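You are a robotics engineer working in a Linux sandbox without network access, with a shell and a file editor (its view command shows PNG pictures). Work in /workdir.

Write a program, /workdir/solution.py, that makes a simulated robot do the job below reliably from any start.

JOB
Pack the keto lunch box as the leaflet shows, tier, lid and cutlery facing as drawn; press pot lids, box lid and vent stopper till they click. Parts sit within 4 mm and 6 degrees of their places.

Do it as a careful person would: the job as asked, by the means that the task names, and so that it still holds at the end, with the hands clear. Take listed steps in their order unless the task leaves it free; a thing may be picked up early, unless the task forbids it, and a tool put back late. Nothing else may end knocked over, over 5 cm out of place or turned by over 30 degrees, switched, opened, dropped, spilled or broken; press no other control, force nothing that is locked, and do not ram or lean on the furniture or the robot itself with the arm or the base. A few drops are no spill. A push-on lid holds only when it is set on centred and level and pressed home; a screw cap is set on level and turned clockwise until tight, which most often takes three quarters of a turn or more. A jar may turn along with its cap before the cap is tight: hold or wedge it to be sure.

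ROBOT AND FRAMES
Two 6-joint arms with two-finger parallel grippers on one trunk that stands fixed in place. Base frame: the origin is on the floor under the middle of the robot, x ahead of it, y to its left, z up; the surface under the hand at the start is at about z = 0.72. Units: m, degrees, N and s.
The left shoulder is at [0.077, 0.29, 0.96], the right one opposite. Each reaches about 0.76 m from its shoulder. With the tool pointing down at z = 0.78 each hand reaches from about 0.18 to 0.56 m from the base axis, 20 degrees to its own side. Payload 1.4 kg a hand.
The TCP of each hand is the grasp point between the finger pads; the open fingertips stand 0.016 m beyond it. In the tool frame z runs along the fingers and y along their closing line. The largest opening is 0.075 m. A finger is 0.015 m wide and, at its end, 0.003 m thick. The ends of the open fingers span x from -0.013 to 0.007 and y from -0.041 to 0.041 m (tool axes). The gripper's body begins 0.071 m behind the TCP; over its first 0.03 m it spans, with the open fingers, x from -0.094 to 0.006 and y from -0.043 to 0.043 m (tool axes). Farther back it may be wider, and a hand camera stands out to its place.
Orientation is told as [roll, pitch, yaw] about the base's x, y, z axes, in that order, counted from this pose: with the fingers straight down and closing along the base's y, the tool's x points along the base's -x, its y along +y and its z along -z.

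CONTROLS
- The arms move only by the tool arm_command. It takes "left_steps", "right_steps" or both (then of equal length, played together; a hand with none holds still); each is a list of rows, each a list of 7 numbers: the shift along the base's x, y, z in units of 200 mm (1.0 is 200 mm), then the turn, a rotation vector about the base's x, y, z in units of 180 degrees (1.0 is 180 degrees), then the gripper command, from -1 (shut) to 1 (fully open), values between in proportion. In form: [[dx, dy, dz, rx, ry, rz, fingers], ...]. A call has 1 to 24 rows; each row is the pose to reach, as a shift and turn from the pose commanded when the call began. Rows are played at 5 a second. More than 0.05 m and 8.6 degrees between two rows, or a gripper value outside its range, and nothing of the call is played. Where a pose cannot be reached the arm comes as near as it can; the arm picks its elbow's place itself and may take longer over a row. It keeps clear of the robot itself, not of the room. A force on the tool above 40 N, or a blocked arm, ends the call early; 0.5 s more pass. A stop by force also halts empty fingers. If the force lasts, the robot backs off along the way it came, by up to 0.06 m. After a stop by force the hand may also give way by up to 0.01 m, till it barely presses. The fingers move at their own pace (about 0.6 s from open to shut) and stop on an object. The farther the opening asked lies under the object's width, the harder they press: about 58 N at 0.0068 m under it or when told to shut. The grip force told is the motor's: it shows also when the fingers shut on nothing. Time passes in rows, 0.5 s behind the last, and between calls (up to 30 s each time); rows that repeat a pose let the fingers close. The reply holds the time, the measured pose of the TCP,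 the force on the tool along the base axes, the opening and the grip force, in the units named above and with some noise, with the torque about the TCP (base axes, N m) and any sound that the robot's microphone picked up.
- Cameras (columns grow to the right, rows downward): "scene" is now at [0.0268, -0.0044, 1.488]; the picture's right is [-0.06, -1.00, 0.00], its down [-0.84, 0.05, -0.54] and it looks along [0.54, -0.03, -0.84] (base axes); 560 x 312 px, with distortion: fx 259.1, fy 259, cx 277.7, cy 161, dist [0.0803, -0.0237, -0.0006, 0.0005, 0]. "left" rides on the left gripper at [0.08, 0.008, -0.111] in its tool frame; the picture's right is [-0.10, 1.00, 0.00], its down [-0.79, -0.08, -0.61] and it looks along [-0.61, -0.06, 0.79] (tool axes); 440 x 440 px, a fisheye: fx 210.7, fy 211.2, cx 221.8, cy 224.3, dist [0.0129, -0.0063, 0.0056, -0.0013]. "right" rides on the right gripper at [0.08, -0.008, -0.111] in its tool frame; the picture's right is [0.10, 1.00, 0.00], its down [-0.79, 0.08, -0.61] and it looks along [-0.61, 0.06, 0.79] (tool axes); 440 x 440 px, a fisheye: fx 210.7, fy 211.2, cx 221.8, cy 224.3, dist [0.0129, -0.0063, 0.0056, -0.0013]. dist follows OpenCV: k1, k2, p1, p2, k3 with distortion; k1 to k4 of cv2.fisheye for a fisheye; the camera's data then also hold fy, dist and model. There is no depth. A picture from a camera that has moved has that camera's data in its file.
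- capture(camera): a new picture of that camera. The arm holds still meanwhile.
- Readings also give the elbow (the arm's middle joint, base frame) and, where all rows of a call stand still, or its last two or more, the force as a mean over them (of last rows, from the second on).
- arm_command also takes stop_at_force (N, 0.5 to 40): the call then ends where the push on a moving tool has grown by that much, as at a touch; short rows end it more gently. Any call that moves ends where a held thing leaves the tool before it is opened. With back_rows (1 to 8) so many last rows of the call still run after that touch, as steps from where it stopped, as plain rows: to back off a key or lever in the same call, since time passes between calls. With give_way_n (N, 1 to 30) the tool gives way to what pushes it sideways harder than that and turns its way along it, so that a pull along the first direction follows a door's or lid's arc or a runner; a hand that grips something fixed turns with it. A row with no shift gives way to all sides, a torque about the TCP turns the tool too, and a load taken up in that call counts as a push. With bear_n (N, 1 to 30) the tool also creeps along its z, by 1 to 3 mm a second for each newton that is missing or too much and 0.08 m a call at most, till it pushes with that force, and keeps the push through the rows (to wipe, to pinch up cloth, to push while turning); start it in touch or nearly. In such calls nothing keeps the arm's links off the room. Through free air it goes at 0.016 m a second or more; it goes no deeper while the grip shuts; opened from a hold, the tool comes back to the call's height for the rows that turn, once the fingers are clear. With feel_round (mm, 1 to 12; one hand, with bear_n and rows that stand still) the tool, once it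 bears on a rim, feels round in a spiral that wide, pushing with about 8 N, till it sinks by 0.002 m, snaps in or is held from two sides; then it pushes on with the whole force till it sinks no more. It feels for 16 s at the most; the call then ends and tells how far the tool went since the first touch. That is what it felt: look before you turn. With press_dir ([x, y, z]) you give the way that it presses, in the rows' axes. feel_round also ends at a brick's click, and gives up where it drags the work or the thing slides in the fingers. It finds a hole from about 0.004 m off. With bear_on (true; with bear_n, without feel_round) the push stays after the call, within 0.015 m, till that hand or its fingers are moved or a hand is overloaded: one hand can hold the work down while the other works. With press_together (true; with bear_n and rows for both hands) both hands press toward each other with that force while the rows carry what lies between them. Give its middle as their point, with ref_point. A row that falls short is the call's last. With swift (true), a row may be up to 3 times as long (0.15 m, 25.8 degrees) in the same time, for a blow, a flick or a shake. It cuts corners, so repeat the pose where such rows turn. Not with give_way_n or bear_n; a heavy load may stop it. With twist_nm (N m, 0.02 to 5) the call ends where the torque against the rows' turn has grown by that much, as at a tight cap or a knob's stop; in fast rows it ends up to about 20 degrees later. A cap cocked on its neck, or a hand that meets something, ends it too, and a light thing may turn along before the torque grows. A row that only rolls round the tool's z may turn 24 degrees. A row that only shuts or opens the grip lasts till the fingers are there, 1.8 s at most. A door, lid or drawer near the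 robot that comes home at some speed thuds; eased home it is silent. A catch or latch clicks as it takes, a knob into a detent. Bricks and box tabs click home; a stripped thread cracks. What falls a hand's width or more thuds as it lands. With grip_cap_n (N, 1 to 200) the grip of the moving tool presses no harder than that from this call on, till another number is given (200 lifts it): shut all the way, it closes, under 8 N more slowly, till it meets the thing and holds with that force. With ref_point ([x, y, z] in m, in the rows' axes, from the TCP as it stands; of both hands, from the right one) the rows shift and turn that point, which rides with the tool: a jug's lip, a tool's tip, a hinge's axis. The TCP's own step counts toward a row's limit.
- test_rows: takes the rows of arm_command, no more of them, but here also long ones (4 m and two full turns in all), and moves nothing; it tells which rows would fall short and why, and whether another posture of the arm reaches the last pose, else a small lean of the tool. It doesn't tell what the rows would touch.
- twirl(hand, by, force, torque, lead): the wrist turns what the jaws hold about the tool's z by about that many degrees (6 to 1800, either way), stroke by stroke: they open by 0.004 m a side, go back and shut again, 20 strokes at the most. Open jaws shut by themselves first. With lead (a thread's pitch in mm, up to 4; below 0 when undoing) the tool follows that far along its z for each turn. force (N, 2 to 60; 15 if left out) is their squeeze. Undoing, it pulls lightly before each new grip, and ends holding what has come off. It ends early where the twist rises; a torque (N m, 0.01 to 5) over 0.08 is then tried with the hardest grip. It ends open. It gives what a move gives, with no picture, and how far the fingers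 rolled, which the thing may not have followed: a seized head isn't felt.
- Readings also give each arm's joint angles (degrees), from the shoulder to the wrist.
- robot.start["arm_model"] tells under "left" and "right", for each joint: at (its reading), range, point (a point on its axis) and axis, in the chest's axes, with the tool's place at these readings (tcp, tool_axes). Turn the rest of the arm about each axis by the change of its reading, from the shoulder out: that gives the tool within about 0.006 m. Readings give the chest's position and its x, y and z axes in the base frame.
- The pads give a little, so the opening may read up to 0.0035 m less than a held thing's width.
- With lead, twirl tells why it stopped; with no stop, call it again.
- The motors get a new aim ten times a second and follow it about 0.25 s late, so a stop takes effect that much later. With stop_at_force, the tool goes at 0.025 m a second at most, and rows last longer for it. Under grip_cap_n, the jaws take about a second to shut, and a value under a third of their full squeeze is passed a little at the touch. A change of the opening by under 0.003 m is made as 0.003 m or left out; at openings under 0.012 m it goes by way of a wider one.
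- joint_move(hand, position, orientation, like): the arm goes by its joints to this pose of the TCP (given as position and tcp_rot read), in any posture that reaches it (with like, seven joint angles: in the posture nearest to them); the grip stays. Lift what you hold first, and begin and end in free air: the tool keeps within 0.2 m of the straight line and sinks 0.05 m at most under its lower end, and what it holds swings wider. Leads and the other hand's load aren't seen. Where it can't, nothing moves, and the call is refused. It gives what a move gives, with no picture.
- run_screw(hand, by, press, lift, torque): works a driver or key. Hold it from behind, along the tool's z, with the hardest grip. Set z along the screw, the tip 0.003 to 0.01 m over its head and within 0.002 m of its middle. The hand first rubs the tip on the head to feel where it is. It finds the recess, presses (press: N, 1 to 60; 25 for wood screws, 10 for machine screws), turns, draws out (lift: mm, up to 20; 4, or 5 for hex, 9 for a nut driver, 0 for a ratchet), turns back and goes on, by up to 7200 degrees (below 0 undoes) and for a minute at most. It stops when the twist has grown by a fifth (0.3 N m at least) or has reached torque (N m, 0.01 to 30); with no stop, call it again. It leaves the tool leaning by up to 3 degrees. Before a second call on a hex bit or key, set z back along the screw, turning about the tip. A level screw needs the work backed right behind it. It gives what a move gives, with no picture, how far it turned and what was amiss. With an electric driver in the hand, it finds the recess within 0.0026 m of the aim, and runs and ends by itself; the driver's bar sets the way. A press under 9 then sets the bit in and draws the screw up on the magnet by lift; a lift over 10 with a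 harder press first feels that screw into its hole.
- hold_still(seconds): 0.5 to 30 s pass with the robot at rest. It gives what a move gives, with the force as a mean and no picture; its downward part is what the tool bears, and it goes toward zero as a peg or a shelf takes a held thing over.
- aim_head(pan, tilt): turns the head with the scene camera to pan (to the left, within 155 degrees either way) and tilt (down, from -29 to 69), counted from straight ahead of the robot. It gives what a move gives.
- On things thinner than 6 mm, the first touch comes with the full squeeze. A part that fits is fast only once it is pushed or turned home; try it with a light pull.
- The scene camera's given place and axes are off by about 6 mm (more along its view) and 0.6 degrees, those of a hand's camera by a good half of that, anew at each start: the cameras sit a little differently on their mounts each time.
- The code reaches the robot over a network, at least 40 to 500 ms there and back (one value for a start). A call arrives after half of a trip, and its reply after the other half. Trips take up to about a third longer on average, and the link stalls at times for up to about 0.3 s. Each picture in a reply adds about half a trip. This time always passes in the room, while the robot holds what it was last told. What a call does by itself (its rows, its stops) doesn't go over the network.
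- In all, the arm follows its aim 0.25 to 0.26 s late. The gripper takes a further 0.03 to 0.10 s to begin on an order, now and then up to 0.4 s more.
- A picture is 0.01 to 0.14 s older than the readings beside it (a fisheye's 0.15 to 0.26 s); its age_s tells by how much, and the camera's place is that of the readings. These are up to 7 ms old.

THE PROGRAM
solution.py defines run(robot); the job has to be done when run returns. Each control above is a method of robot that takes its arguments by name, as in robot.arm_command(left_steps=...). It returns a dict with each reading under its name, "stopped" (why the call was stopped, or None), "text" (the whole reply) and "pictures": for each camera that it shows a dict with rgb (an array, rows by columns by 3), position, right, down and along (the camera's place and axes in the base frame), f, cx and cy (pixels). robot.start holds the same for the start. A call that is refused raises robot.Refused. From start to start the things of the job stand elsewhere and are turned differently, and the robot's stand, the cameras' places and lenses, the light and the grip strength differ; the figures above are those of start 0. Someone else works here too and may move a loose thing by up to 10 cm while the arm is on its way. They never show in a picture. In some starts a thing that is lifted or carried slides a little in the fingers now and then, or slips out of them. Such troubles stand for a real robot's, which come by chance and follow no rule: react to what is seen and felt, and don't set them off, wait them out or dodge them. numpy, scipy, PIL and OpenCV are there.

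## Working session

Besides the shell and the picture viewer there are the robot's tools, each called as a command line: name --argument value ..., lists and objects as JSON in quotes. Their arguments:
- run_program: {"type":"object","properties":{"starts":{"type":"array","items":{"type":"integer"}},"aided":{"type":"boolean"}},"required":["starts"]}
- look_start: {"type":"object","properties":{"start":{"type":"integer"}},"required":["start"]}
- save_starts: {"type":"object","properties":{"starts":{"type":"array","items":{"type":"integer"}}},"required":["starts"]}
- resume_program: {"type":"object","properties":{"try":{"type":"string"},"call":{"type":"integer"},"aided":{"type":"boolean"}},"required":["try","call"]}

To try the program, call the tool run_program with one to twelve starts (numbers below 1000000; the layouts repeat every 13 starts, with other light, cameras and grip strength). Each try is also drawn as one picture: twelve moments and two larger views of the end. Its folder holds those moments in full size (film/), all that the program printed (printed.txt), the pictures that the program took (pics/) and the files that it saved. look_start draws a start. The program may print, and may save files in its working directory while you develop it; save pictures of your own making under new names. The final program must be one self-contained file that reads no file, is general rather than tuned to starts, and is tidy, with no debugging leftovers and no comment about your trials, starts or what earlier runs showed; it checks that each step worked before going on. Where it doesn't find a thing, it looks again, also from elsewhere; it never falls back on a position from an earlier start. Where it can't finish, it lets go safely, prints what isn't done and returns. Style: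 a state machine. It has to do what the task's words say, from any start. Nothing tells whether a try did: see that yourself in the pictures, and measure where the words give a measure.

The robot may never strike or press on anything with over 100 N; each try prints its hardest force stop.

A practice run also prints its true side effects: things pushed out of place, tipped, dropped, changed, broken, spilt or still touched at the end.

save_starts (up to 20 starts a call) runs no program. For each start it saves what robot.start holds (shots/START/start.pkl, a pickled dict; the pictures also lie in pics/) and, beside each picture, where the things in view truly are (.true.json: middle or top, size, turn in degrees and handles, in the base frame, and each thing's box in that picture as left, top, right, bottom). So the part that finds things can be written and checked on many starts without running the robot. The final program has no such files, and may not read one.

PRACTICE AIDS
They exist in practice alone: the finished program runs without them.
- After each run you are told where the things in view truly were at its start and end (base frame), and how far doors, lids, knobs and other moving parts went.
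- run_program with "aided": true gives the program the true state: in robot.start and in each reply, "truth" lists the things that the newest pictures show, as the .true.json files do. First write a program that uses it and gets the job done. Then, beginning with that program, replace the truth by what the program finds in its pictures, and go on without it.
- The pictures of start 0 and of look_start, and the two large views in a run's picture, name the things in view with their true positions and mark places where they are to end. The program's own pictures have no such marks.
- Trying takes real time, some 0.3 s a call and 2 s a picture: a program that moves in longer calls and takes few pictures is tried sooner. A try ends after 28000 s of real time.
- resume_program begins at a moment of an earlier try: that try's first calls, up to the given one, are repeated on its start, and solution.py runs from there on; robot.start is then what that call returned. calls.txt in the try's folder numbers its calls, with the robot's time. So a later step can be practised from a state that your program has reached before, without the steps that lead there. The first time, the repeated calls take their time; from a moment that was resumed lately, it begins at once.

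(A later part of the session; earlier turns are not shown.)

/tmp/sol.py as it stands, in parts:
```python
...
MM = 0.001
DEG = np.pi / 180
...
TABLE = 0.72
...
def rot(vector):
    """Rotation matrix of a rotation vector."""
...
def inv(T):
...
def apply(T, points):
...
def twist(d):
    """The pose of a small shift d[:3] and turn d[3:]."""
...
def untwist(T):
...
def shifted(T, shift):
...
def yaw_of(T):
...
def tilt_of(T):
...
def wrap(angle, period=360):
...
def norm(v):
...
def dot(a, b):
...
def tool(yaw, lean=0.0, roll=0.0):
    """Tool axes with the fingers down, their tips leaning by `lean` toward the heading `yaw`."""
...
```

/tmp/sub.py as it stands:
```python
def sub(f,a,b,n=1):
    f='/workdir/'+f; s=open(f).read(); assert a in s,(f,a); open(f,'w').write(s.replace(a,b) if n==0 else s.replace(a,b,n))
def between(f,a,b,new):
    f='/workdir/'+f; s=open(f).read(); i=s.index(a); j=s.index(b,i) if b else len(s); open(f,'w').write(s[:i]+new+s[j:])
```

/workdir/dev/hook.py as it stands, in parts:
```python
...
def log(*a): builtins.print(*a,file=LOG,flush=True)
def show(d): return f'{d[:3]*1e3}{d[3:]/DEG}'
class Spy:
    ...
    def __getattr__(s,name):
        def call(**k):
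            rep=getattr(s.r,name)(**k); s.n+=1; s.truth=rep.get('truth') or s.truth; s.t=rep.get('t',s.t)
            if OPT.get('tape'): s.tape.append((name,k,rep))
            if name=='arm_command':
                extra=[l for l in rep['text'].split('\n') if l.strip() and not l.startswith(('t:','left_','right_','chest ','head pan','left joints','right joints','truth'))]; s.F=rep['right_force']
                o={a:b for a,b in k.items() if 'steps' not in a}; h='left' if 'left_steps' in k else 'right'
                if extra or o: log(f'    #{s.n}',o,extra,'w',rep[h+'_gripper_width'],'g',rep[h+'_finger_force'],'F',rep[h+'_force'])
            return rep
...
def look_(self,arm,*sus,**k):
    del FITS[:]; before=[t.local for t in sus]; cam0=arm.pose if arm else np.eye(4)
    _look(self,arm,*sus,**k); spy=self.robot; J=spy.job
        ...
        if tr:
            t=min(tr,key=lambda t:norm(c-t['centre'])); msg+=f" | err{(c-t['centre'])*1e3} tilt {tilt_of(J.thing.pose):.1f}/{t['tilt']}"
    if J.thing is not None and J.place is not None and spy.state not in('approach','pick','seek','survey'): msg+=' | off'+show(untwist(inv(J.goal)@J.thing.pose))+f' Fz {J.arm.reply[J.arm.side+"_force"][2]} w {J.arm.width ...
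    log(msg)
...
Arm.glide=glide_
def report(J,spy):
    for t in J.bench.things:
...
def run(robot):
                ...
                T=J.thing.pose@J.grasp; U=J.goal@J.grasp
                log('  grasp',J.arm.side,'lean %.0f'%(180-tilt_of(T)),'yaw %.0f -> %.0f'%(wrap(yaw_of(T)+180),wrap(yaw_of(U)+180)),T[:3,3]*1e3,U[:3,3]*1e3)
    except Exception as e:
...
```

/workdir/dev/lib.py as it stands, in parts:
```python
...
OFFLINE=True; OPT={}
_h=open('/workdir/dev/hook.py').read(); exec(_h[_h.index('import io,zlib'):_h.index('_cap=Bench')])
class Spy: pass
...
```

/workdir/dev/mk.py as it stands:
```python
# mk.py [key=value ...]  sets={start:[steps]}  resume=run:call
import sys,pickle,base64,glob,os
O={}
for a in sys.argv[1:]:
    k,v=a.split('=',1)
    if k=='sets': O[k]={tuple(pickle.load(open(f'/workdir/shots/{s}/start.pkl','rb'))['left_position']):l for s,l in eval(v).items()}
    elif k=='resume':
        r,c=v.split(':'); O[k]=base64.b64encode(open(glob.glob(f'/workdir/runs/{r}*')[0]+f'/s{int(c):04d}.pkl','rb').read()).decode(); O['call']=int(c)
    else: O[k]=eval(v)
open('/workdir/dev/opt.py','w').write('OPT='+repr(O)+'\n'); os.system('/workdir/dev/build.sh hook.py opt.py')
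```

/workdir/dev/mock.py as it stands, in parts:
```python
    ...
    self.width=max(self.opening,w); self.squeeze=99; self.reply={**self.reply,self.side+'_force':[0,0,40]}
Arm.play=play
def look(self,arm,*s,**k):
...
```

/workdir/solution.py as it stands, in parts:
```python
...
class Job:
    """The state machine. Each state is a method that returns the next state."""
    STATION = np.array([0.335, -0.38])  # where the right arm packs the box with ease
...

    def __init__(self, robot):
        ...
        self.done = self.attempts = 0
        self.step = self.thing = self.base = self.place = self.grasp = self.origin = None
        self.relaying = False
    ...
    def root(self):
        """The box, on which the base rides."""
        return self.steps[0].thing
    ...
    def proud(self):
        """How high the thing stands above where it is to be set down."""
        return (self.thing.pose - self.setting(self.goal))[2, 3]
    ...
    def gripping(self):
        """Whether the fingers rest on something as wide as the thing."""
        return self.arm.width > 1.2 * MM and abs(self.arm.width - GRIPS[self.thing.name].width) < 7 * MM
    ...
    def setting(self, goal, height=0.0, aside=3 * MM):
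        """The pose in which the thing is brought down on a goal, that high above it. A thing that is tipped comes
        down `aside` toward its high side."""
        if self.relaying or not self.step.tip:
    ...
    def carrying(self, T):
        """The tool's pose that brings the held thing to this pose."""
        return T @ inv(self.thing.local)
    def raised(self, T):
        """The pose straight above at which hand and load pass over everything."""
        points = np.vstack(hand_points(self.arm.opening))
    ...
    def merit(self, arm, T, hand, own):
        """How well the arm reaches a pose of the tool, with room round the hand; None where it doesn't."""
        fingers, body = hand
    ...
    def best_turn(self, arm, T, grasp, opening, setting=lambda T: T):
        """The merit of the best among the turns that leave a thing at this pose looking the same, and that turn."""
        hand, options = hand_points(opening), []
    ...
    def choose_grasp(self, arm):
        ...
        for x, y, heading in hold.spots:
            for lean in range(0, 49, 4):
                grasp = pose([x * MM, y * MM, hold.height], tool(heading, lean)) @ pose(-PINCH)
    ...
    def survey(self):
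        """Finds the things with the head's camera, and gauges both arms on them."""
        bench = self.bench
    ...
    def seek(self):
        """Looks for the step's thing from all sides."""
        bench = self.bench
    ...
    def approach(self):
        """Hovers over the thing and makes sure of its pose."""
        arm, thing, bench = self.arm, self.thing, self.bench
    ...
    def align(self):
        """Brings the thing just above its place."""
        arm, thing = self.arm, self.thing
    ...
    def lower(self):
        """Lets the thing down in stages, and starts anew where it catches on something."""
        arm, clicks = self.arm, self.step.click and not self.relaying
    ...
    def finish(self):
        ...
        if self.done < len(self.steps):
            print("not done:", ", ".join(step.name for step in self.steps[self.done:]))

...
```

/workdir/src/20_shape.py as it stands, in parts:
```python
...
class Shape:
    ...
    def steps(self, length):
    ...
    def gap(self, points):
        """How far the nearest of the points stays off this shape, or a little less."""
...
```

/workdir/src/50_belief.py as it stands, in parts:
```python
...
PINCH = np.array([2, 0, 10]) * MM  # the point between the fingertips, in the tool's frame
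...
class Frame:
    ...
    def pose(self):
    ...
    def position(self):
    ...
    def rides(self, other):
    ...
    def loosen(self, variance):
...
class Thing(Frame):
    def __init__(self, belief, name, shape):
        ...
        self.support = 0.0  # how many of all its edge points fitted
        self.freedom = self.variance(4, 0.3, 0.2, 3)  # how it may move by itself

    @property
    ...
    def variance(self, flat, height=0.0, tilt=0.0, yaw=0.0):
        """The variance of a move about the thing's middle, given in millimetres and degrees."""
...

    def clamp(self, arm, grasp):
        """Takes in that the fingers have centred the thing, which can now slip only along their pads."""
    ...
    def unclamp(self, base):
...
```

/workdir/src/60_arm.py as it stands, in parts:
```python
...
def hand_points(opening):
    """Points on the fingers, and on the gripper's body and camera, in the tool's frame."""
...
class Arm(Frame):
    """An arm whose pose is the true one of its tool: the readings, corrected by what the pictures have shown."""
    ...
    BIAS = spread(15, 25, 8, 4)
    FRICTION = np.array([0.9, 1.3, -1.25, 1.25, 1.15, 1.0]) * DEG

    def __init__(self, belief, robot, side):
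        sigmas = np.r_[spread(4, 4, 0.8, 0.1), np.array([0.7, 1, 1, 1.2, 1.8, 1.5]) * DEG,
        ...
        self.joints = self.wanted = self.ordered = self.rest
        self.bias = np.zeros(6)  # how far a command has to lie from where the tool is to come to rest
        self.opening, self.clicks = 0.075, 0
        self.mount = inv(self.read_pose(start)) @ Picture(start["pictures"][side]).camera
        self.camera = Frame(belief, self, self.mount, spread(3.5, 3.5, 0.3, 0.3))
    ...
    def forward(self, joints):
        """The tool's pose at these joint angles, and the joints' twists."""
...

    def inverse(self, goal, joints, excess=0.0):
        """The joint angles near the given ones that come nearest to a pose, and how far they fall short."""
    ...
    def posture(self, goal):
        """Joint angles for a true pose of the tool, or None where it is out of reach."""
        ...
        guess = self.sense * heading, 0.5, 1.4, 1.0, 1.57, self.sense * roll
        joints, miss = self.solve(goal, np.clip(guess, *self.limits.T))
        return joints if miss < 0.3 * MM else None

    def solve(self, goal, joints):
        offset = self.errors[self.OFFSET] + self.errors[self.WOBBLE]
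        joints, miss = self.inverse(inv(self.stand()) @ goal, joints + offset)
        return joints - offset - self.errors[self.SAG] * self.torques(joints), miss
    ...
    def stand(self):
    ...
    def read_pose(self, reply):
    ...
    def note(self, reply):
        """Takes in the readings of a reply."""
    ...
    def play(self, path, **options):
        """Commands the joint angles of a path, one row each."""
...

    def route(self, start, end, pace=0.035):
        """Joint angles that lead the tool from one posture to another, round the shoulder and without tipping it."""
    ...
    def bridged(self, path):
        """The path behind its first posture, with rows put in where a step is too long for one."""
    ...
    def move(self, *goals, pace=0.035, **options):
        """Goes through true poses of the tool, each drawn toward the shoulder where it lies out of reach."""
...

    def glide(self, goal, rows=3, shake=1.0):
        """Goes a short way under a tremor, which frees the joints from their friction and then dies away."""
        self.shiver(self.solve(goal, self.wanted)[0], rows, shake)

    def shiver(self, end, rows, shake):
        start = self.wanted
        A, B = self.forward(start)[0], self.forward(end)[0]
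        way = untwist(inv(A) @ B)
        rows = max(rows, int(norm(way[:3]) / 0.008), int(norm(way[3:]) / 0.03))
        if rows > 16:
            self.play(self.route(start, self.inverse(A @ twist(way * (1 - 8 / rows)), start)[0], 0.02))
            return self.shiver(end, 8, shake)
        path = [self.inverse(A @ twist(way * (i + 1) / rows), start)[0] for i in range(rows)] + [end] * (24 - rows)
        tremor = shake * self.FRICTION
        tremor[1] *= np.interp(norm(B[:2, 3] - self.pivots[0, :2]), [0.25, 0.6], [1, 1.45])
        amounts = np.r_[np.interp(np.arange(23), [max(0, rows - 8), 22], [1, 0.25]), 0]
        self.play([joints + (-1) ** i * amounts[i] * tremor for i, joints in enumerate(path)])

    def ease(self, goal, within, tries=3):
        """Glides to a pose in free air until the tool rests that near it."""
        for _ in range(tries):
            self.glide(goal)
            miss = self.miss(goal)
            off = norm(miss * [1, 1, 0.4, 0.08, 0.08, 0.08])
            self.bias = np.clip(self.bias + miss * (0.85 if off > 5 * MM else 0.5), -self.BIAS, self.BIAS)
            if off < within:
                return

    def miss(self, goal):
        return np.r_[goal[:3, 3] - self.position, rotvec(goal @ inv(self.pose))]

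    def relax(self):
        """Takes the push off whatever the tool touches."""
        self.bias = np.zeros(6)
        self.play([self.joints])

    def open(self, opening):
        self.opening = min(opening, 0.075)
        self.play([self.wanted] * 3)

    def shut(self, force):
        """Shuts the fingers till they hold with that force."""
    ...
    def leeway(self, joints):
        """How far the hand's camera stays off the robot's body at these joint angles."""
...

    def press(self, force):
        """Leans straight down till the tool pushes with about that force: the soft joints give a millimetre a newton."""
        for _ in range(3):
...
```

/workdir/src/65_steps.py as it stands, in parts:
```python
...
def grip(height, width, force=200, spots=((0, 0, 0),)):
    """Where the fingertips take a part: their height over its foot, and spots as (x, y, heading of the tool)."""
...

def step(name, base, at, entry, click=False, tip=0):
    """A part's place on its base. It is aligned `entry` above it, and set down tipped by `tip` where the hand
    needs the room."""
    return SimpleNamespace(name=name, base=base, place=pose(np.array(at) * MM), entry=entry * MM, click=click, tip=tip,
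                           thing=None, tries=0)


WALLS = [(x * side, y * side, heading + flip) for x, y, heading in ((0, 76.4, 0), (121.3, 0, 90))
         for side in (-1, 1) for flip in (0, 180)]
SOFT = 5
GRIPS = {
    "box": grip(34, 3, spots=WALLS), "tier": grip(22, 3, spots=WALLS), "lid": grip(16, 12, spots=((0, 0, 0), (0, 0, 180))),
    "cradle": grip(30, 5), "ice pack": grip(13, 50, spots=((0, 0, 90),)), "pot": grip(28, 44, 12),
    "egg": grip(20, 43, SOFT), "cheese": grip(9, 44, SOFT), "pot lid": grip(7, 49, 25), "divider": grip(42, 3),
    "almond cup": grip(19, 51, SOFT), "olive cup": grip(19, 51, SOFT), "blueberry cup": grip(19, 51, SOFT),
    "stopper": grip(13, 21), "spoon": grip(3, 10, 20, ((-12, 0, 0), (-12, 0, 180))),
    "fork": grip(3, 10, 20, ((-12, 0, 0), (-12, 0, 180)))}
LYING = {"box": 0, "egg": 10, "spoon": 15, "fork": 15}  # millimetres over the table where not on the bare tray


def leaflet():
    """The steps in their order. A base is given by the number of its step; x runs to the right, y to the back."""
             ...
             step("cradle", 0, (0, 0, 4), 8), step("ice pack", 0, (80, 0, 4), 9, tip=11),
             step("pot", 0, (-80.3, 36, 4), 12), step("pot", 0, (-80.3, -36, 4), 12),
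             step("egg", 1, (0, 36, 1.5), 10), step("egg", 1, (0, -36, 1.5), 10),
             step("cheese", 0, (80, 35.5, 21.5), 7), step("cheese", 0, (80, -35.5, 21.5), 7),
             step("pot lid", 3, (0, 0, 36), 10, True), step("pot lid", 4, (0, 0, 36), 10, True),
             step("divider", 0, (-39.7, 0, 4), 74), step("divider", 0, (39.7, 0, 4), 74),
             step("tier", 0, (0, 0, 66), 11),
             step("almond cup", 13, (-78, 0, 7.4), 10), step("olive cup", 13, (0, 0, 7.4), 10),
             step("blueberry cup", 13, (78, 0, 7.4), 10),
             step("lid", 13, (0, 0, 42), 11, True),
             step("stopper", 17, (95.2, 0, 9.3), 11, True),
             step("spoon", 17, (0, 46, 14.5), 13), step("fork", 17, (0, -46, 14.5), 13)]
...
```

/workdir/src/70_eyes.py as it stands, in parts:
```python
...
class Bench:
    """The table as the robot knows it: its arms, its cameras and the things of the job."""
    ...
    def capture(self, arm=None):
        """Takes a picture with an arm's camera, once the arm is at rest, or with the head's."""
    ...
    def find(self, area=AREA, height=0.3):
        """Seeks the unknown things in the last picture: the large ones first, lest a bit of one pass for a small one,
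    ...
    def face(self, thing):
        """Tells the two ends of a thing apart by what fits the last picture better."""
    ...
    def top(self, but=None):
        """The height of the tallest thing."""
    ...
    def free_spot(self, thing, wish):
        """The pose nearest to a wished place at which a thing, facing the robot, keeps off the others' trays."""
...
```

```bash
cd /workdir; python3 - <<'P'
import sys; sys.path.insert(0,'/tmp')
from sub import *
f='src/60_arm.py'
sub(f,'''    FRICTION = np.array([0.9, 1.3, -1.25, 1.25, 1.15, 1.0]) * DEG
''','''    FRICTION = np.array([0.9, 1.3, -1.25, 1.25, 1.15, 1.0]) * DEG
    STIFFNESS = np.array([77, 77, 77, 10, 10, 10])
''')
between(f,'    def glide(self','    def ease','''    def glide(self, goal, rows=3, shake=1.0):
        """Goes a short way under a tremor."""
        start, end = self.wanted, self.solve(goal, self.wanted)[0]
        A, B = self.forward(start)[0], self.forward(end)[0]
        way = untwist(inv(A) @ B)
        rows = max(rows, int(norm(way[:3]) / 0.008), int(norm(way[3:]) / 0.03))
        if rows > 16:
            self.play(self.route(start, self.inverse(A @ twist(way * (1 - 8 / rows)), start)[0], 0.02))
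            return self.glide(goal, 8, shake)
        self.shiver([self.inverse(A @ twist(way * (i + 1) / rows), start)[0] for i in range(rows - 1)] + [end], shake)

    def shiver(self, path, shake):
        """Plays a path under a tremor, which frees the joints from their friction and then dies away."""
        tremor = shake * self.FRICTION
        tremor[1] *= np.interp(norm(self.position[:2] - self.pivots[0, :2]), [0.25, 0.6], [1, 1.45])
        amounts = np.r_[np.interp(np.arange(23), [max(0, len(path) - 8), 22], [1, 0.25]), 0]
        path = list(path) + [path[-1]] * (24 - len(path))
        self.play([joints + (-1) ** i * amounts[i] * tremor for i, joints in enumerate(path)])

    def strain(self, joints, force, point):
        """By how much the soft joints give when the tool pushes with that force at that point."""
        return self.forward(joints)[1].T @ np.r_[force, np.cross(point, force)] / self.STIFFNESS

    def press(self, goal, force, point):
        """Pushes straight down at a point, with the tool held up in that pose by what it touches."""
        joints = self.solve(goal, self.joints)[0]
        end = joints + self.strain(joints, -force * Z, point)
        self.shiver(np.linspace(self.wanted, end, 9)[1:], 0.5)

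    def rub(self, goal, force, point, radius):
        """Bears lightly on a point and circles round a pose, so that what the tool holds slips into its seat."""
        joints = self.solve(goal, self.joints)[0]
        strain, path = self.strain(joints, -force * Z, point), []
        for i, size in enumerate(np.interp(np.arange(22), [0, 10, 17, 21], [0.3, 1, 1, 0])):
            aside = radius * size * rot(i * 0.75 * Z)[:, 0]
            path.append(self.solve(shifted(goal, aside), joints)[0] + strain)
        self.shiver(path, 0.8)

''')
sub(f,'''        self.bias = np.zeros(6)
        self.play([self.joints])
''','''        self.bias = np.zeros(6)
        self.play(self.bridged([self.wanted, self.joints]))
''')
between(f,'''
    def press(self, force):''',None,'')

f='src/65_steps.py'
between(f,'def step(','LYING','''def step(name, base, at, entry, click=False, tip=0):
    """A part's place on its base. It is aligned `entry` above it, and set down tipped by `tip` where the hand
    needs the room."""
    return SimpleNamespace(name=name, base=base, place=pose(np.array(at) * MM), entry=entry * MM, click=click, tip=tip,
                           thing=None, tries=0)


LONG_WALLS = [(0, y, heading) for y in (-76.5, 76.5) for heading in (0, 180)]
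SHORT_WALLS = [(x, 0, heading) for x in (-121.3, 121.3) for heading in (90, 270)]
HANDLE = [(-12, 0, 0), (-12, 0, 180)]
SOFT = 5
GRIPS = {
    "box": grip(34, 3, spots=LONG_WALLS + SHORT_WALLS), "tier": grip(22, 3, spots=LONG_WALLS),
    "lid": grip(17, 12, spots=[(0, 0, 0), (0, 0, 180)]), "cradle": grip(30, 5),
    "ice pack": grip(13, 50, spots=[(0, 0, 90), (0, -14, 90)]), "pot": grip(28, 44, 12), "egg": grip(22, 43, SOFT),
    "cheese": grip(10, 44, SOFT), "pot lid": grip(7, 49, 32), "divider": grip(42, 3),
    "almond cup": grip(20, 51, SOFT), "olive cup": grip(20, 51, SOFT), "blueberry cup": grip(20, 51, SOFT),
    "stopper": grip(14, 21), "spoon": grip(3.5, 10, 20, HANDLE), "fork": grip(3.5, 10, 20, HANDLE)}
''')
sub(f,"(-80.3, 36, 4), 12), step(\"pot\", 0, (-80.3, -36, 4), 12)","(-80.1, 35.8, 4), 10), step(\"pot\", 0, (-80.1, -35.8, 4), 10)")
sub(f,"21.5), 7), step(\"cheese\", 0, (80, -35.5, 21.5), 7)","22), 7), step(\"cheese\", 0, (80, -35.5, 22), 7)")
sub(f,"(0, 0, 36), 10, True), step(\"pot lid\", 4, (0, 0, 36), 10, True)","(0, 0, 33), 11, True), step(\"pot lid\", 4, (0, 0, 33), 11, True)")
sub(f,"(0, 0, 66), 11","(0, 0, 67.8), 11")
sub(f,"7.4), 10)","7.8), 10)",0)
sub(f,"(0, 0, 42), 11","(0, 0, 42), 12")
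sub(f,"(95.2, 0, 9.3), 11","(96, 0, 8.3), 12")
f='src/50_belief.py'
sub(f,'''        self.freedom = self.variance(4, 0.3, 0.2, 3)  # how it may move by itself
''','''        self.freedom = self.variance(4, 0.3, 0.2, 3)  # how it may move by itself
''')
sub(f,'''    def clamp(self''','''    def lift(self, place):
        """How high the highest point of the thing's foot stands over a place."""
        foot = self.shape.corners * [1, 1, 0]
        return (apply(self.pose, foot)[:, 2] - apply(place, foot)[:, 2]).max()

    def clamp(self''')
P
cat > src/80_job.py <<'P'
# ---------------------------------------------------------------- the job

class Job:
    """The state machine. Each state is a method that returns the next state."""
    STATION = np.array([0.335, -0.38])  # where the right arm packs the box with ease
    RELAY = np.array([0.31, 0.04])  # where both arms reach
    PARKS = dict(left=pose([0.25, 0.47, 0.98], tool(0)), right=pose([0.25, -0.5, 0.98], tool(0)))
    VIEWS = [("left", pose([0.5, 0.38, 0.93], tool(10, 12))), ("left", pose([0.48, 0.15, 0.92], tool(-35, 12))),
             ("right", pose([0.51, -0.47, 0.92], tool(-20, 15))), ("right", pose([0.5, -0.28, 0.9], tool(25, 12))),
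             ("right", pose([0.47, -0.08, 0.92], tool(20, 15)))]

    def __init__(self, robot):
        self.steps = leaflet()
        self.bench = Bench(robot, [step.name for step in self.steps])
        self.arm = self.bench.arms["right"]
        self.done = self.attempts = self.stops = 0
        self.step = self.thing = self.base = self.place = self.grasp = self.origin = None
        self.relaying = False

    # ---- poses

    @property
    def goal(self):
        return self.base.pose @ self.place if self.base else self.place

    @property
    def root(self):
        """The box, on which the base rides."""
        return self.steps[0].thing

    @property
    def entry(self):
        return 0.015 if self.relaying else self.step.entry

    @property
    def held(self):
        return self.thing is not None and self.thing.held

    @property
    def proud(self):
        """How high the thing stands above where it is to be set down."""
        return (self.thing.pose - self.setting(self.goal))[2, 3]

    @property
    def caught(self):
        """Whether the thing rests on the rim of its seat."""
        limit = (5.2 if self.step.click else 3) * MM
        return self.base is not None and self.thing.lift(self.setting(self.goal)) > limit

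    @property
    def gripping(self):
        """Whether the fingers rest on something as wide as the thing."""
        return self.arm.width > 1.2 * MM and abs(self.arm.width - GRIPS[self.thing.name].width) < 7 * MM

    @property
    def secure(self):
        """Whether the thing is in the hand and, unless it is only to be laid down, was seen there."""
        return self.gripping and (self.thing.seen or self.base is None)

    def setting(self, goal, height=0.0, aside=3 * MM):
        """The pose in which the thing is brought down on a goal, that high above it. A thing that is tipped comes
        down `aside` toward its high side."""
        if self.relaying or not self.step.tip:
            return shifted(goal, height * Z)
        outward = np.sign(dot(goal[:3, 0], self.base.pose[:3, 0]))
        edge = outward * self.thing.shape.low[0] * X
        tipped = pose(edge + outward * aside * X, rot(-outward * self.step.tip * DEG * Y)) @ pose(-edge)
        return shifted(goal @ tipped, height * Z)

    def carrying(self, T):
        """The tool's pose that brings the held thing to this pose."""
        return T @ inv(self.thing.local)

    def raised(self, T):
        """The pose straight above at which hand and load pass over everything."""
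        points = np.vstack(hand_points(self.arm.opening))
        margin = 0.025
        if self.held:
            points = np.vstack([points, apply(self.thing.local, self.thing.shape.corners)])
            margin += 0.04 * (self.thing.name == "box")
        lowest = apply(T, points)[:, 2].min()
        return shifted(T, max(0, self.bench.top(self.thing if self.held else None) + margin - lowest) * Z)

    def travel(self, T):
        self.arm.move(self.raised(self.arm.pose), self.raised(T), T)

    def use(self, side):
        if self.arm.side != side:
            self.travel(self.PARKS[self.arm.side])
            self.arm = self.bench.arms[side]

    def watch(self):
        self.bench.look(self.arm, *([self.root] if self.base else []), self.thing)

    def inspect(self, point, turn):
        """Brings the hand's camera steeply over a point, from a side that is turned so far off the arm's own."""
        way = point - self.arm.pivots[0]
        heading = np.arctan2(way[1], way[0]) / DEG + turn
        lean = np.interp(norm(way[:2]), [0.35, 0.6], [0, 25])
        self.travel(self.raised(pose(point + rot(heading * DEG * Z) @ [0.015, 0, 0], tool(heading, lean))))

    # ---- choosing a grasp

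    def merit(self, arm, T, hand, own):
        """How well the arm reaches a pose of the tool, with room round the hand; None where it doesn't."""
        fingers, body = hand
        points = apply(T, np.vstack(hand))
        room = min(self.bench.room(points, [self.thing]), apply(T, body)[:, 2].min() - TABLE - 0.012,
                   self.thing.shape.gap(apply(inv(own) @ T, body)))
        if room < -0.5 * MM:
            return None
        joints = arm.posture(T)
        if joints is None or arm.leeway(joints) < 0.012 or arm.posture(shifted(T, 0.06 * Z)) is None:
            return None
        spare = min(np.minimum(joints - arm.limits[:, 0], arm.limits[:, 1] - joints).min() / DEG,
                    arm.leeway(joints) / (2 * MM) - 6, 12)
        return 8 * np.tanh(room / (6 * MM)) + spare / 4 - abs(joints[5]) - 2 * abs(joints[4] - np.pi / 2)

    def best_turn(self, arm, T, grasp, opening, setting=lambda T: T):
        """The merit of the best among the turns that leave a thing at this pose looking the same, and that turn."""
        hand, options = hand_points(opening), []
        for turn in range(0, 360, self.thing.shape.period or 12):
            own = setting(T @ pose(yaw=turn))
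            merit = self.merit(arm, own @ grasp, hand, own)
            if merit is not None:
                options.append((merit, turn))
        return max(options, default=None)

    def choose_grasp(self, arm, spare):
        """Settles on the grasp that suits best both where the thing is, with the fingers open by that much to
        spare, and where it goes."""
        hold, options = GRIPS[self.thing.name], []
        for x, y, heading in hold.spots:
            for lean in range(-8, 49, 4):
                grasp = pose([x * MM, y * MM, hold.height], tool(heading, lean)) @ pose(-PINCH)
                pick = self.best_turn(arm, self.thing.pose, grasp, hold.width + spare)
                put = pick and self.best_turn(arm, self.goal, grasp, hold.width + 0.006, self.setting)
                if put:
                    cost = abs(lean) / 6 + np.hypot(x, y) / 8
                    options.append((pick[0] + put[0] - cost, pose(yaw=pick[1]) @ grasp, put[1] - pick[1]))
        if options:
            _, self.grasp, turn = max(options, key=lambda option: option[0])
            self.place, self.spare = self.place @ pose(yaw=turn), spare
        return bool(options)

    # ---- states

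    def survey(self):
        """Finds the things with the head's camera, and gauges both arms on them."""
        bench = self.bench
        for side, arm in bench.arms.items():
            arm.move(self.PARKS[side])
        bench.capture()
        bench.find()
        for side, view in self.VIEWS:
            self.use(side)
            self.travel(view)
            bench.look(self.arm)
            bench.find()
        return self.next_step

    def next_step(self):
        if self.done == len(self.steps):
            return self.finish
        self.step = step = self.steps[self.done]
        if step.thing is None:
            taken = [other.thing for other in self.steps]
            free = [thing for thing in self.bench.things if thing.name == step.name and thing not in taken]
            step.thing = min(free, key=lambda thing: (not thing.known, norm(thing.position[:2] - self.STATION)))
        self.thing = step.thing
        step.tries += 1
        if step.tries > 8:
            return self.finish
        return self.plan if self.thing.known else self.seek

    def seek(self):
        """Looks for the step's thing from all sides."""
        bench = self.bench
        self.travel(self.PARKS[self.arm.side])
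        bench.look(None)
        for side, view in self.VIEWS[::-1]:
            bench.find(height=5)
            if self.thing.known:
                break
            self.use(side)
            self.travel(view)
            bench.look(self.arm)
        return self.next_step

    def plan(self):
        """Picks the arm and the grasp. What can't be taken to its place in one grasp is first laid down near by."""
        step, bench = self.step, self.bench
        for side, self.relaying in ("right", False), ("right", True), ("left", True):
            for spare in (0.017, 0.007):
                if self.relaying or step.base is None:
                    self.base = None
                    self.place = bench.free_spot(self.thing, self.RELAY if self.relaying else self.STATION)
                else:
                    self.base, self.place = self.steps[step.base].thing, step.place
                if self.choose_grasp(bench.arms[side], spare):
                    self.use(side)
                    return self.approach
        self.thing.known = False
        return self.next_step

    def approach(self):
        """Hovers over the thing and makes sure of its pose."""
        arm, thing, bench = self.arm, self.thing, self.bench
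        arm.opening = 0.075
        self.travel(self.raised(thing.pose @ self.grasp))
        before = thing.pose
        bench.look(arm, thing)
        if thing.seen:
            bench.face(thing)
        else:
            thing.known = False
            x, y = thing.position[:2]
            bench.find((x - 0.13, x + 0.13, y - 0.13, y + 0.13), 3)
        moved = untwist(inv(before) @ thing.pose)
        if not thing.known or norm(moved[:3]) > 0.012 or abs(moved[5]) > 10 * DEG:
            return self.next_step
        return self.pick

    def pick(self):
        arm, thing, bench, hold = self.arm, self.thing, self.bench, GRIPS[self.thing.name]
        arm.opening = min(0.075, hold.width + self.spare)
        arm.ease(shifted(thing.pose @ self.grasp, (thing.shape.high[2] - hold.height + 0.012) * Z), 3 * MM, 2)
        before = thing.position
        bench.look(arm, thing)
        if not thing.seen or norm(thing.position - before) > 8 * MM:
            return self.next_step
        arm.ease(thing.pose @ self.grasp, 1.7 * MM)
        self.origin, self.attempts, arm.clicks = thing.pose, 0, 0
        arm.shut(hold.force)
        if not self.gripping:
            return self.withdraw
        thing.clamp(arm, self.grasp)
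        bench.look(arm)
        arm.glide(shifted(arm.pose, 0.025 * Z), 10, 0.6)
        return self.carry

    def carry(self):
        arm, thing, bench = self.arm, self.thing, self.bench
        arm.move(self.raised(arm.pose))
        bench.look(arm, thing)
        if not self.secure:
            return self.lost
        hover = self.raised(self.carrying(self.setting(self.goal)))
        if thing.shape.reach > 0.1 and self.base:
            hover = hover @ pose(np.copysign(0.06, thing.local[1, 3]) * Y)
        self.travel(hover)
        self.watch()
        if not self.secure:
            return self.lost
        arm.ease(self.raised(self.carrying(self.setting(self.goal, self.entry))), 3 * MM, 2)
        return self.align

    def align(self):
        """Brings the thing just above its place."""
        arm = self.arm
        within = 1.1 * MM if self.base else 5 * MM
        for _ in range(4):
            arm.ease(self.carrying(self.setting(self.goal, self.entry)), within)
            self.watch()
            if not self.secure:
                return self.lost
            if norm(arm.miss(self.carrying(self.setting(self.goal, self.entry)))[:2]) < 1.2 * within:
                break
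        return self.lower

    def lower(self):
        """Lets the thing down in stages, and starts anew where it catches on something."""
        arm, clicks = self.arm, self.step.click and not self.relaying
        self.attempts += 1
        for height in [*np.arange(self.entry - 0.012, 0.035, -0.012), 0 if clicks else -2.5 * MM]:
            arm.glide(self.carrying(self.setting(self.goal, height)), 12, 0.8)
            if self.proud > max(height, 0) + 8 * MM:
                break
        if self.step.tip and not self.relaying:
            arm.glide(self.carrying(self.setting(self.goal, -2 * MM, -1.5 * MM)), 10, 0.8)
        self.watch()
        if self.caught:
            arm.rub(self.carrying(self.setting(self.goal, self.proud)), 2, self.thing.position, 5 * MM)
            arm.glide(self.carrying(self.setting(self.goal, 0 if clicks else -2.5 * MM)), 8, 0.8)
            self.watch()
        if self.caught and self.attempts < 4:
            arm.glide(shifted(arm.pose, (self.entry - self.proud) * Z), 10, 0.6)
            return self.align
        return self.press if clicks and not self.caught else self.release

    def press(self):
        """Presses the thing home, harder and harder till it clicks."""
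        for force in (10, 18, 25, 32):
            if not self.arm.clicks and not self.caught:
                self.arm.press(self.carrying(self.goal), force, self.goal[:3, 3])
                self.watch()
        return self.release

    def release(self):
        thing = self.thing
        self.arm.relax()
        thing.unclamp(self.base)
        if self.base:
            self.root.loosen(self.root.variance(0.5, 0, 0, 0.3))
        self.withdraw()
        return self.check

    def withdraw(self):
        arm = self.arm
        arm.open(max(arm.width + 0.008, 0.016))
        arm.glide(shifted(arm.pose, 0.03 * Z), 12, 0.6)
        arm.move(self.raised(arm.pose))
        return self.next_step

    def check(self):
        """Looks from several sides whether the thing sits in its place."""
        thing = self.thing
        thing.settle(self.place[2, 3])
        self.watch()
        for turn in (-50, 50) if self.base else ():
            self.inspect(thing.position, turn)
            self.watch()
            if thing.seen and thing.error(self.place) < 0.5:
                break
        if self.relaying or not thing.seen or (self.base and thing.error(self.place) > 0.8):
            return self.next_step
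        if self.step.click and not self.arm.clicks:
            return self.next_step
        self.done, thing.packed = self.done + 1, True
        return self.next_step

    def lost(self):
        """Lays a thing back that has slid out of sight in the fingers, or gives up one that has left them."""
        if self.gripping:
            self.relaying, self.base, self.place = True, None, self.origin
            return self.carry
        self.thing.unclamp(None)
        self.thing.known = False
        return self.withdraw

    def recover(self):
        """Gets clear after a move that was stopped, and takes the step up again."""
        arm = self.arm
        self.stops += 1
        if self.stops > 12:
            return self.finish
        if not self.held:
            arm.open(max(arm.opening, arm.width))
        arm.move(shifted(arm.pose, 0.03 * Z), pace=0.015)
        arm.reset(self.raised(arm.pose))
        if self.held:
            return self.carry if self.gripping else self.lost
        return self.next_step if self.step else self.survey

    def finish(self):
        self.travel(self.PARKS[self.arm.side])
        if self.done < len(self.steps):
            print("not done:", ", ".join(step.name for step in self.steps[self.done:]))

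    def advance(self, state):
        try:
            return state()
        except (Stopped, self.bench.robot.Refused):
            return None if state == self.finish else self.recover


def run(robot):
    job = Job(robot)
    state = job.survey
    while state:
        state = job.advance(state)
P
python3 - <<'P'
import sys; sys.path.insert(0,'/tmp')
from sub import *
f='src/50_belief.py'
sub(f,'''    def clamp(self''','''    def error(self, place):
        """How far the thing is off a place on its parent, as a share of the 4 mm and 6 degrees allowed."""
        off = inv(place) @ self.local
        turn = wrap(yaw_of(off), self.shape.period) if self.shape.period else 0
        shift = norm(apply(off, self.shape.middle) - self.shape.middle)
        return max(shift / (4 * MM), np.hypot(tilt_of(off), turn) / 6)

    def settle(self, height):
        """Takes in that the thing, once let go, has most likely come to rest level at that height."""
        level = pose([*apply(self.local, self.shape.middle[2] / 2 * Z)[:2], height], yaw=yaw_of(self.local))
        drop = untwist(inv(level) @ self.local)
        self.local = level
        self.loosen(self.variance(0.8, 0.5, 0.7, 0.7) + np.outer(drop, drop) / 4)
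        self.freedom = self.variance(3, 2.5, 4, 3)

    def clamp(self''')
f='src/60_arm.py'
sub(f,'''    def route(self''','''    def reset(self, goal):
        """Goes to a pose by the joints, after which the commanded pose is known again."""
        self.move(goal)
        read = self.read_pose(self.reply)
        turn = Rotation.from_matrix(read[:3, :3] @ tool(0).T).as_euler("xyz", degrees=True)
        self.note(self.robot.joint_move(hand=self.side, position=read[:3, 3].tolist(), orientation=turn.tolist(),
                                        like=self.reply[self.side + "_joint angles"]))
        self.aim, self.wanted, self.bias = read, self.inverse(read, self.joints)[0], np.zeros(6)

    def route(self''')
f='src/80_job.py'
sub(f,"self.step = self.thing = self.base = self.place = self.grasp = self.origin = None","self.step = self.thing = self.base = self.place = self.grasp = self.spare = self.origin = None")
f='dev/hook.py'
sub(f,"""    if J.thing is not None and J.place is not None and spy.state not in('approach','pick','seek','survey'): msg+=' | off'+show(untwist(inv(J.goal)@J.thing.pose))+f'""",
"""    if J.thing is not None and J.place is not None and spy.state not in('approach','pick','seek','survey'): msg+=' | off'+show(untwist(inv(J.goal)@J.thing.pose))+f' lift {J.thing.lift(J.setting(J.goal))*1e3:.1f}""")
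sub(f,"""            if name=='arm_command':
""","""            if name in('arm_command','joint_move'):
""")
sub(f,"h='left' if 'left_steps' in k else 'right'","h='left' if 'left_steps' in k or k.get('hand')=='left' else 'right'")
sub(f,"""def report(J""","""for _n in('press','rub'):
    def _w(n,f):
        def g(self,goal,*a): f(self,goal,*a); log(f'    {n} #{self.robot.n} {a[0]} N miss',show(self.miss(goal)),'F',self.reply[self.side+'_force'])
        return g
    setattr(Arm,_n,_w(_n,getattr(Arm,_n)))
def report(J""")
sub(f,"lean %.0f'%(180-tilt_of(T))","lean %.0f'%np.degrees(np.arcsin(-T[2,0]))")
f='dev/mock.py'
sub(f,"Arm.play=play","Arm.play=play; Arm.press=lambda s,*a:setattr(s,'clicks',1)")
P
cd dev; time python3 mock.py 8 v
```

```text
 8  0 box           r lean  24 g( 121    0) yaw    0>   0 j6   13> -44 at [ 299. -400.] lee 77 lim 2 room 50 load 33 tilt 0
 8  1 cradle        r lean  -0 g(   0    0) yaw    3> -90 j6   -2>  59 lee 49 lim 22 room 21 load 23 tilt 0
 8  2 ice pack      r lean   8 g(   0    0) yaw  -87>   2 j6   62> -31 lee 13 lim 28 room 3 load 22 tilt -11
 8  3 pot           r lean  -4 g(   0    0) yaw  -87>-114 j6   68>  98 lee 77 lim 4 room 3 load 25 tilt 0
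 8  4 pot           r lean  -4 g(   0    0) yaw -123> -54 j6   96>  38 lee 23 lim 7 room 6 load 25 tilt 0
 8  5 egg           r lean  20 g(   0    0) yaw   -3>  -6 j6   -0> -14 lee 27 lim 27 room 2 load 50 tilt 0
 8  6 egg           r lean  -8 g(   0   -0) yaw   69>   6 j6  -55> -25 lee 11 lim 2 room -2 load 50 tilt 0
 8  7 cheese        r lean  28 g(   0    0) yaw   -3> -42 j6    1>   9 lee 41 lim 27 room 0 load 26 tilt 0
 8  8 cheese        r lean  -8 g(   0    0) yaw  117>  30 j6 -104> -58 lee 66 lim 0 room 0 load 26 tilt 0
 8  9 pot lid       r lean  20 g(  -0    0) yaw   -9>   6 j6   -1> -10 lee 29 lim 5 room 3 load 26 tilt 0
 8 10 pot lid       r lean  28 g(   0    0) yaw  -21>-102 j6    3> 110 lee 53 lim 0 room 2 load 26 tilt 0
 8 11 divider       r lean   8 g(   0   -0) yaw   90>  -0 j6  -50> -13 lee 12 lim 6 room 5 load 26 tilt 0
 8 12 divider       r lean  20 g(   0    0) yaw   90>  90 j6  -55> -36 at [310.  40.] lee 76 lim 6 room 25 load 42 tilt 0
 8 12 divider       r lean  -0 g(   0    0) yaw   90>  -0 j6  -33> -26 lee 28 lim 13 room 12 load 26 tilt 0
 8 13 tier          l lean   8 g(   0   76) yaw   -1> -90 j6    2> -46 at [274.  40.] lee 145 lim 6 room 20 load 39 tilt 0
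 8 13 tier          r lean  -0 g(   0   76) yaw   90>  90 j6  -37>-100 lee 121 lim 5 room 10 load 26 tilt 0
 8 14 almond cup    r lean  -0 g(   0    0) yaw   21> -54 j6  -51>  42 lee 67 lim 0 room 11 load 25 tilt 0
 8 15 olive cup     r lean  20 g(  -0   -0) yaw  -27> -18 j6   -2>  -5 lee 32 lim 2 room 10 load 25 tilt 0
 8 16 blueberry cup r lean  36 g(   0   -0) yaw  -27> -78 j6    1>  45 lee 69 lim 0 room 10 load 25 tilt 0
 8 17 lid           l lean   8 g(   0    0) yaw   -1> -90 j6  -11> -37 at [274.  40.] lee 89 lim 0 room 50 load 50 tilt 0
 8 17 lid           r lean  -0 g(   0    0) yaw   90>  90 j6  -29>-103 lee 87 lim 5 room 18 load 26 tilt 0
 8 18 stopper       r lean  -0 g(   0    0) yaw   24> -42 j6   -2>   2 lee 106 lim 1 room 1 load 33 tilt 0
 8 19 spoon         r lean  -0 g( -12    0) yaw   90>  90 j6  -55> -98 lee 143 lim 12 room 1 load 34 tilt 0
 8 20 fork          r lean  -0 g( -12    0) yaw   90>  90 j6  -40>-102 lee 98 lim 0 room 1 load 28 tilt 0
8 calls 612 pics 217 rows 6259 cpu 84
real	1m25.057s
user	1m29.869s
sys	0m0.104s
```

```bash
cd /workdir; python3 - <<'P'
import sys; sys.path.insert(0,'/tmp')
from sub import *
f='src/65_steps.py'
sub(f,'"divider": grip(42, 3),','"divider": grip(42, 3, spots=[(0, 0, 0), (25, 0, 0)]),')
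sub(f,'LYING =','UNSTEADY = "egg", "divider"  # these stand only in a holder\nLYING =')
f='src/80_job.py'
sub(f,"range(-8, 49, 4)","range(0, 49, 4)")
sub(f,"cost = abs(lean) / 6 +","cost = abs(lean - 4) / 6 +")
sub(f,'''        for side, self.relaying in ("right", False), ("right", True), ("left", True):
''','''        ways = [("right", False)] + [("right", True), ("left", True)] * (step.name not in UNSTEADY)
        for side, self.relaying in ways:
''')
sub(f,'''                    arm.leeway(joints) / (2 * MM) - 6, 12)
        return 8 * np.tanh(room / (6 * MM)) + spare / 4 -''','''                    arm.leeway(joints) / (2 * MM) - 6)
        return 8 * np.tanh(room / (6 * MM)) + 4 * np.tanh(spare / 7) -''')
f='src/60_arm.py'
sub(f,"joints, miss = self.solve(goal, np.clip(guess, *self.limits.T))","joints, miss = self.solve(goal, np.clip(guess, *self.limits.T), 0)")
sub(f,"def solve(self, goal, joints):","def solve(self, goal, joints, excess=3 * DEG):")
sub(f,"self.inverse(inv(self.stand()) @ goal, joints + offset)","self.inverse(inv(self.stand()) @ goal, joints + offset, excess)")
sub(f,"def inverse(self, goal, joints, excess=0.0):","def inverse(self, goal, joints, excess=3 * DEG):")
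P
python3 dev/mk.py dump=1 'sets={0:[0,13,14,15,16],1:[0,13,17,18],2:[0,13,17,19,20],3:[0,3,4,9,10],4:[0,2,7,8,12]}'; (cd dev; python3 mock.py 8 v > /tmp/mock.txt 2>&1 &)
```

```text
(no output)
```

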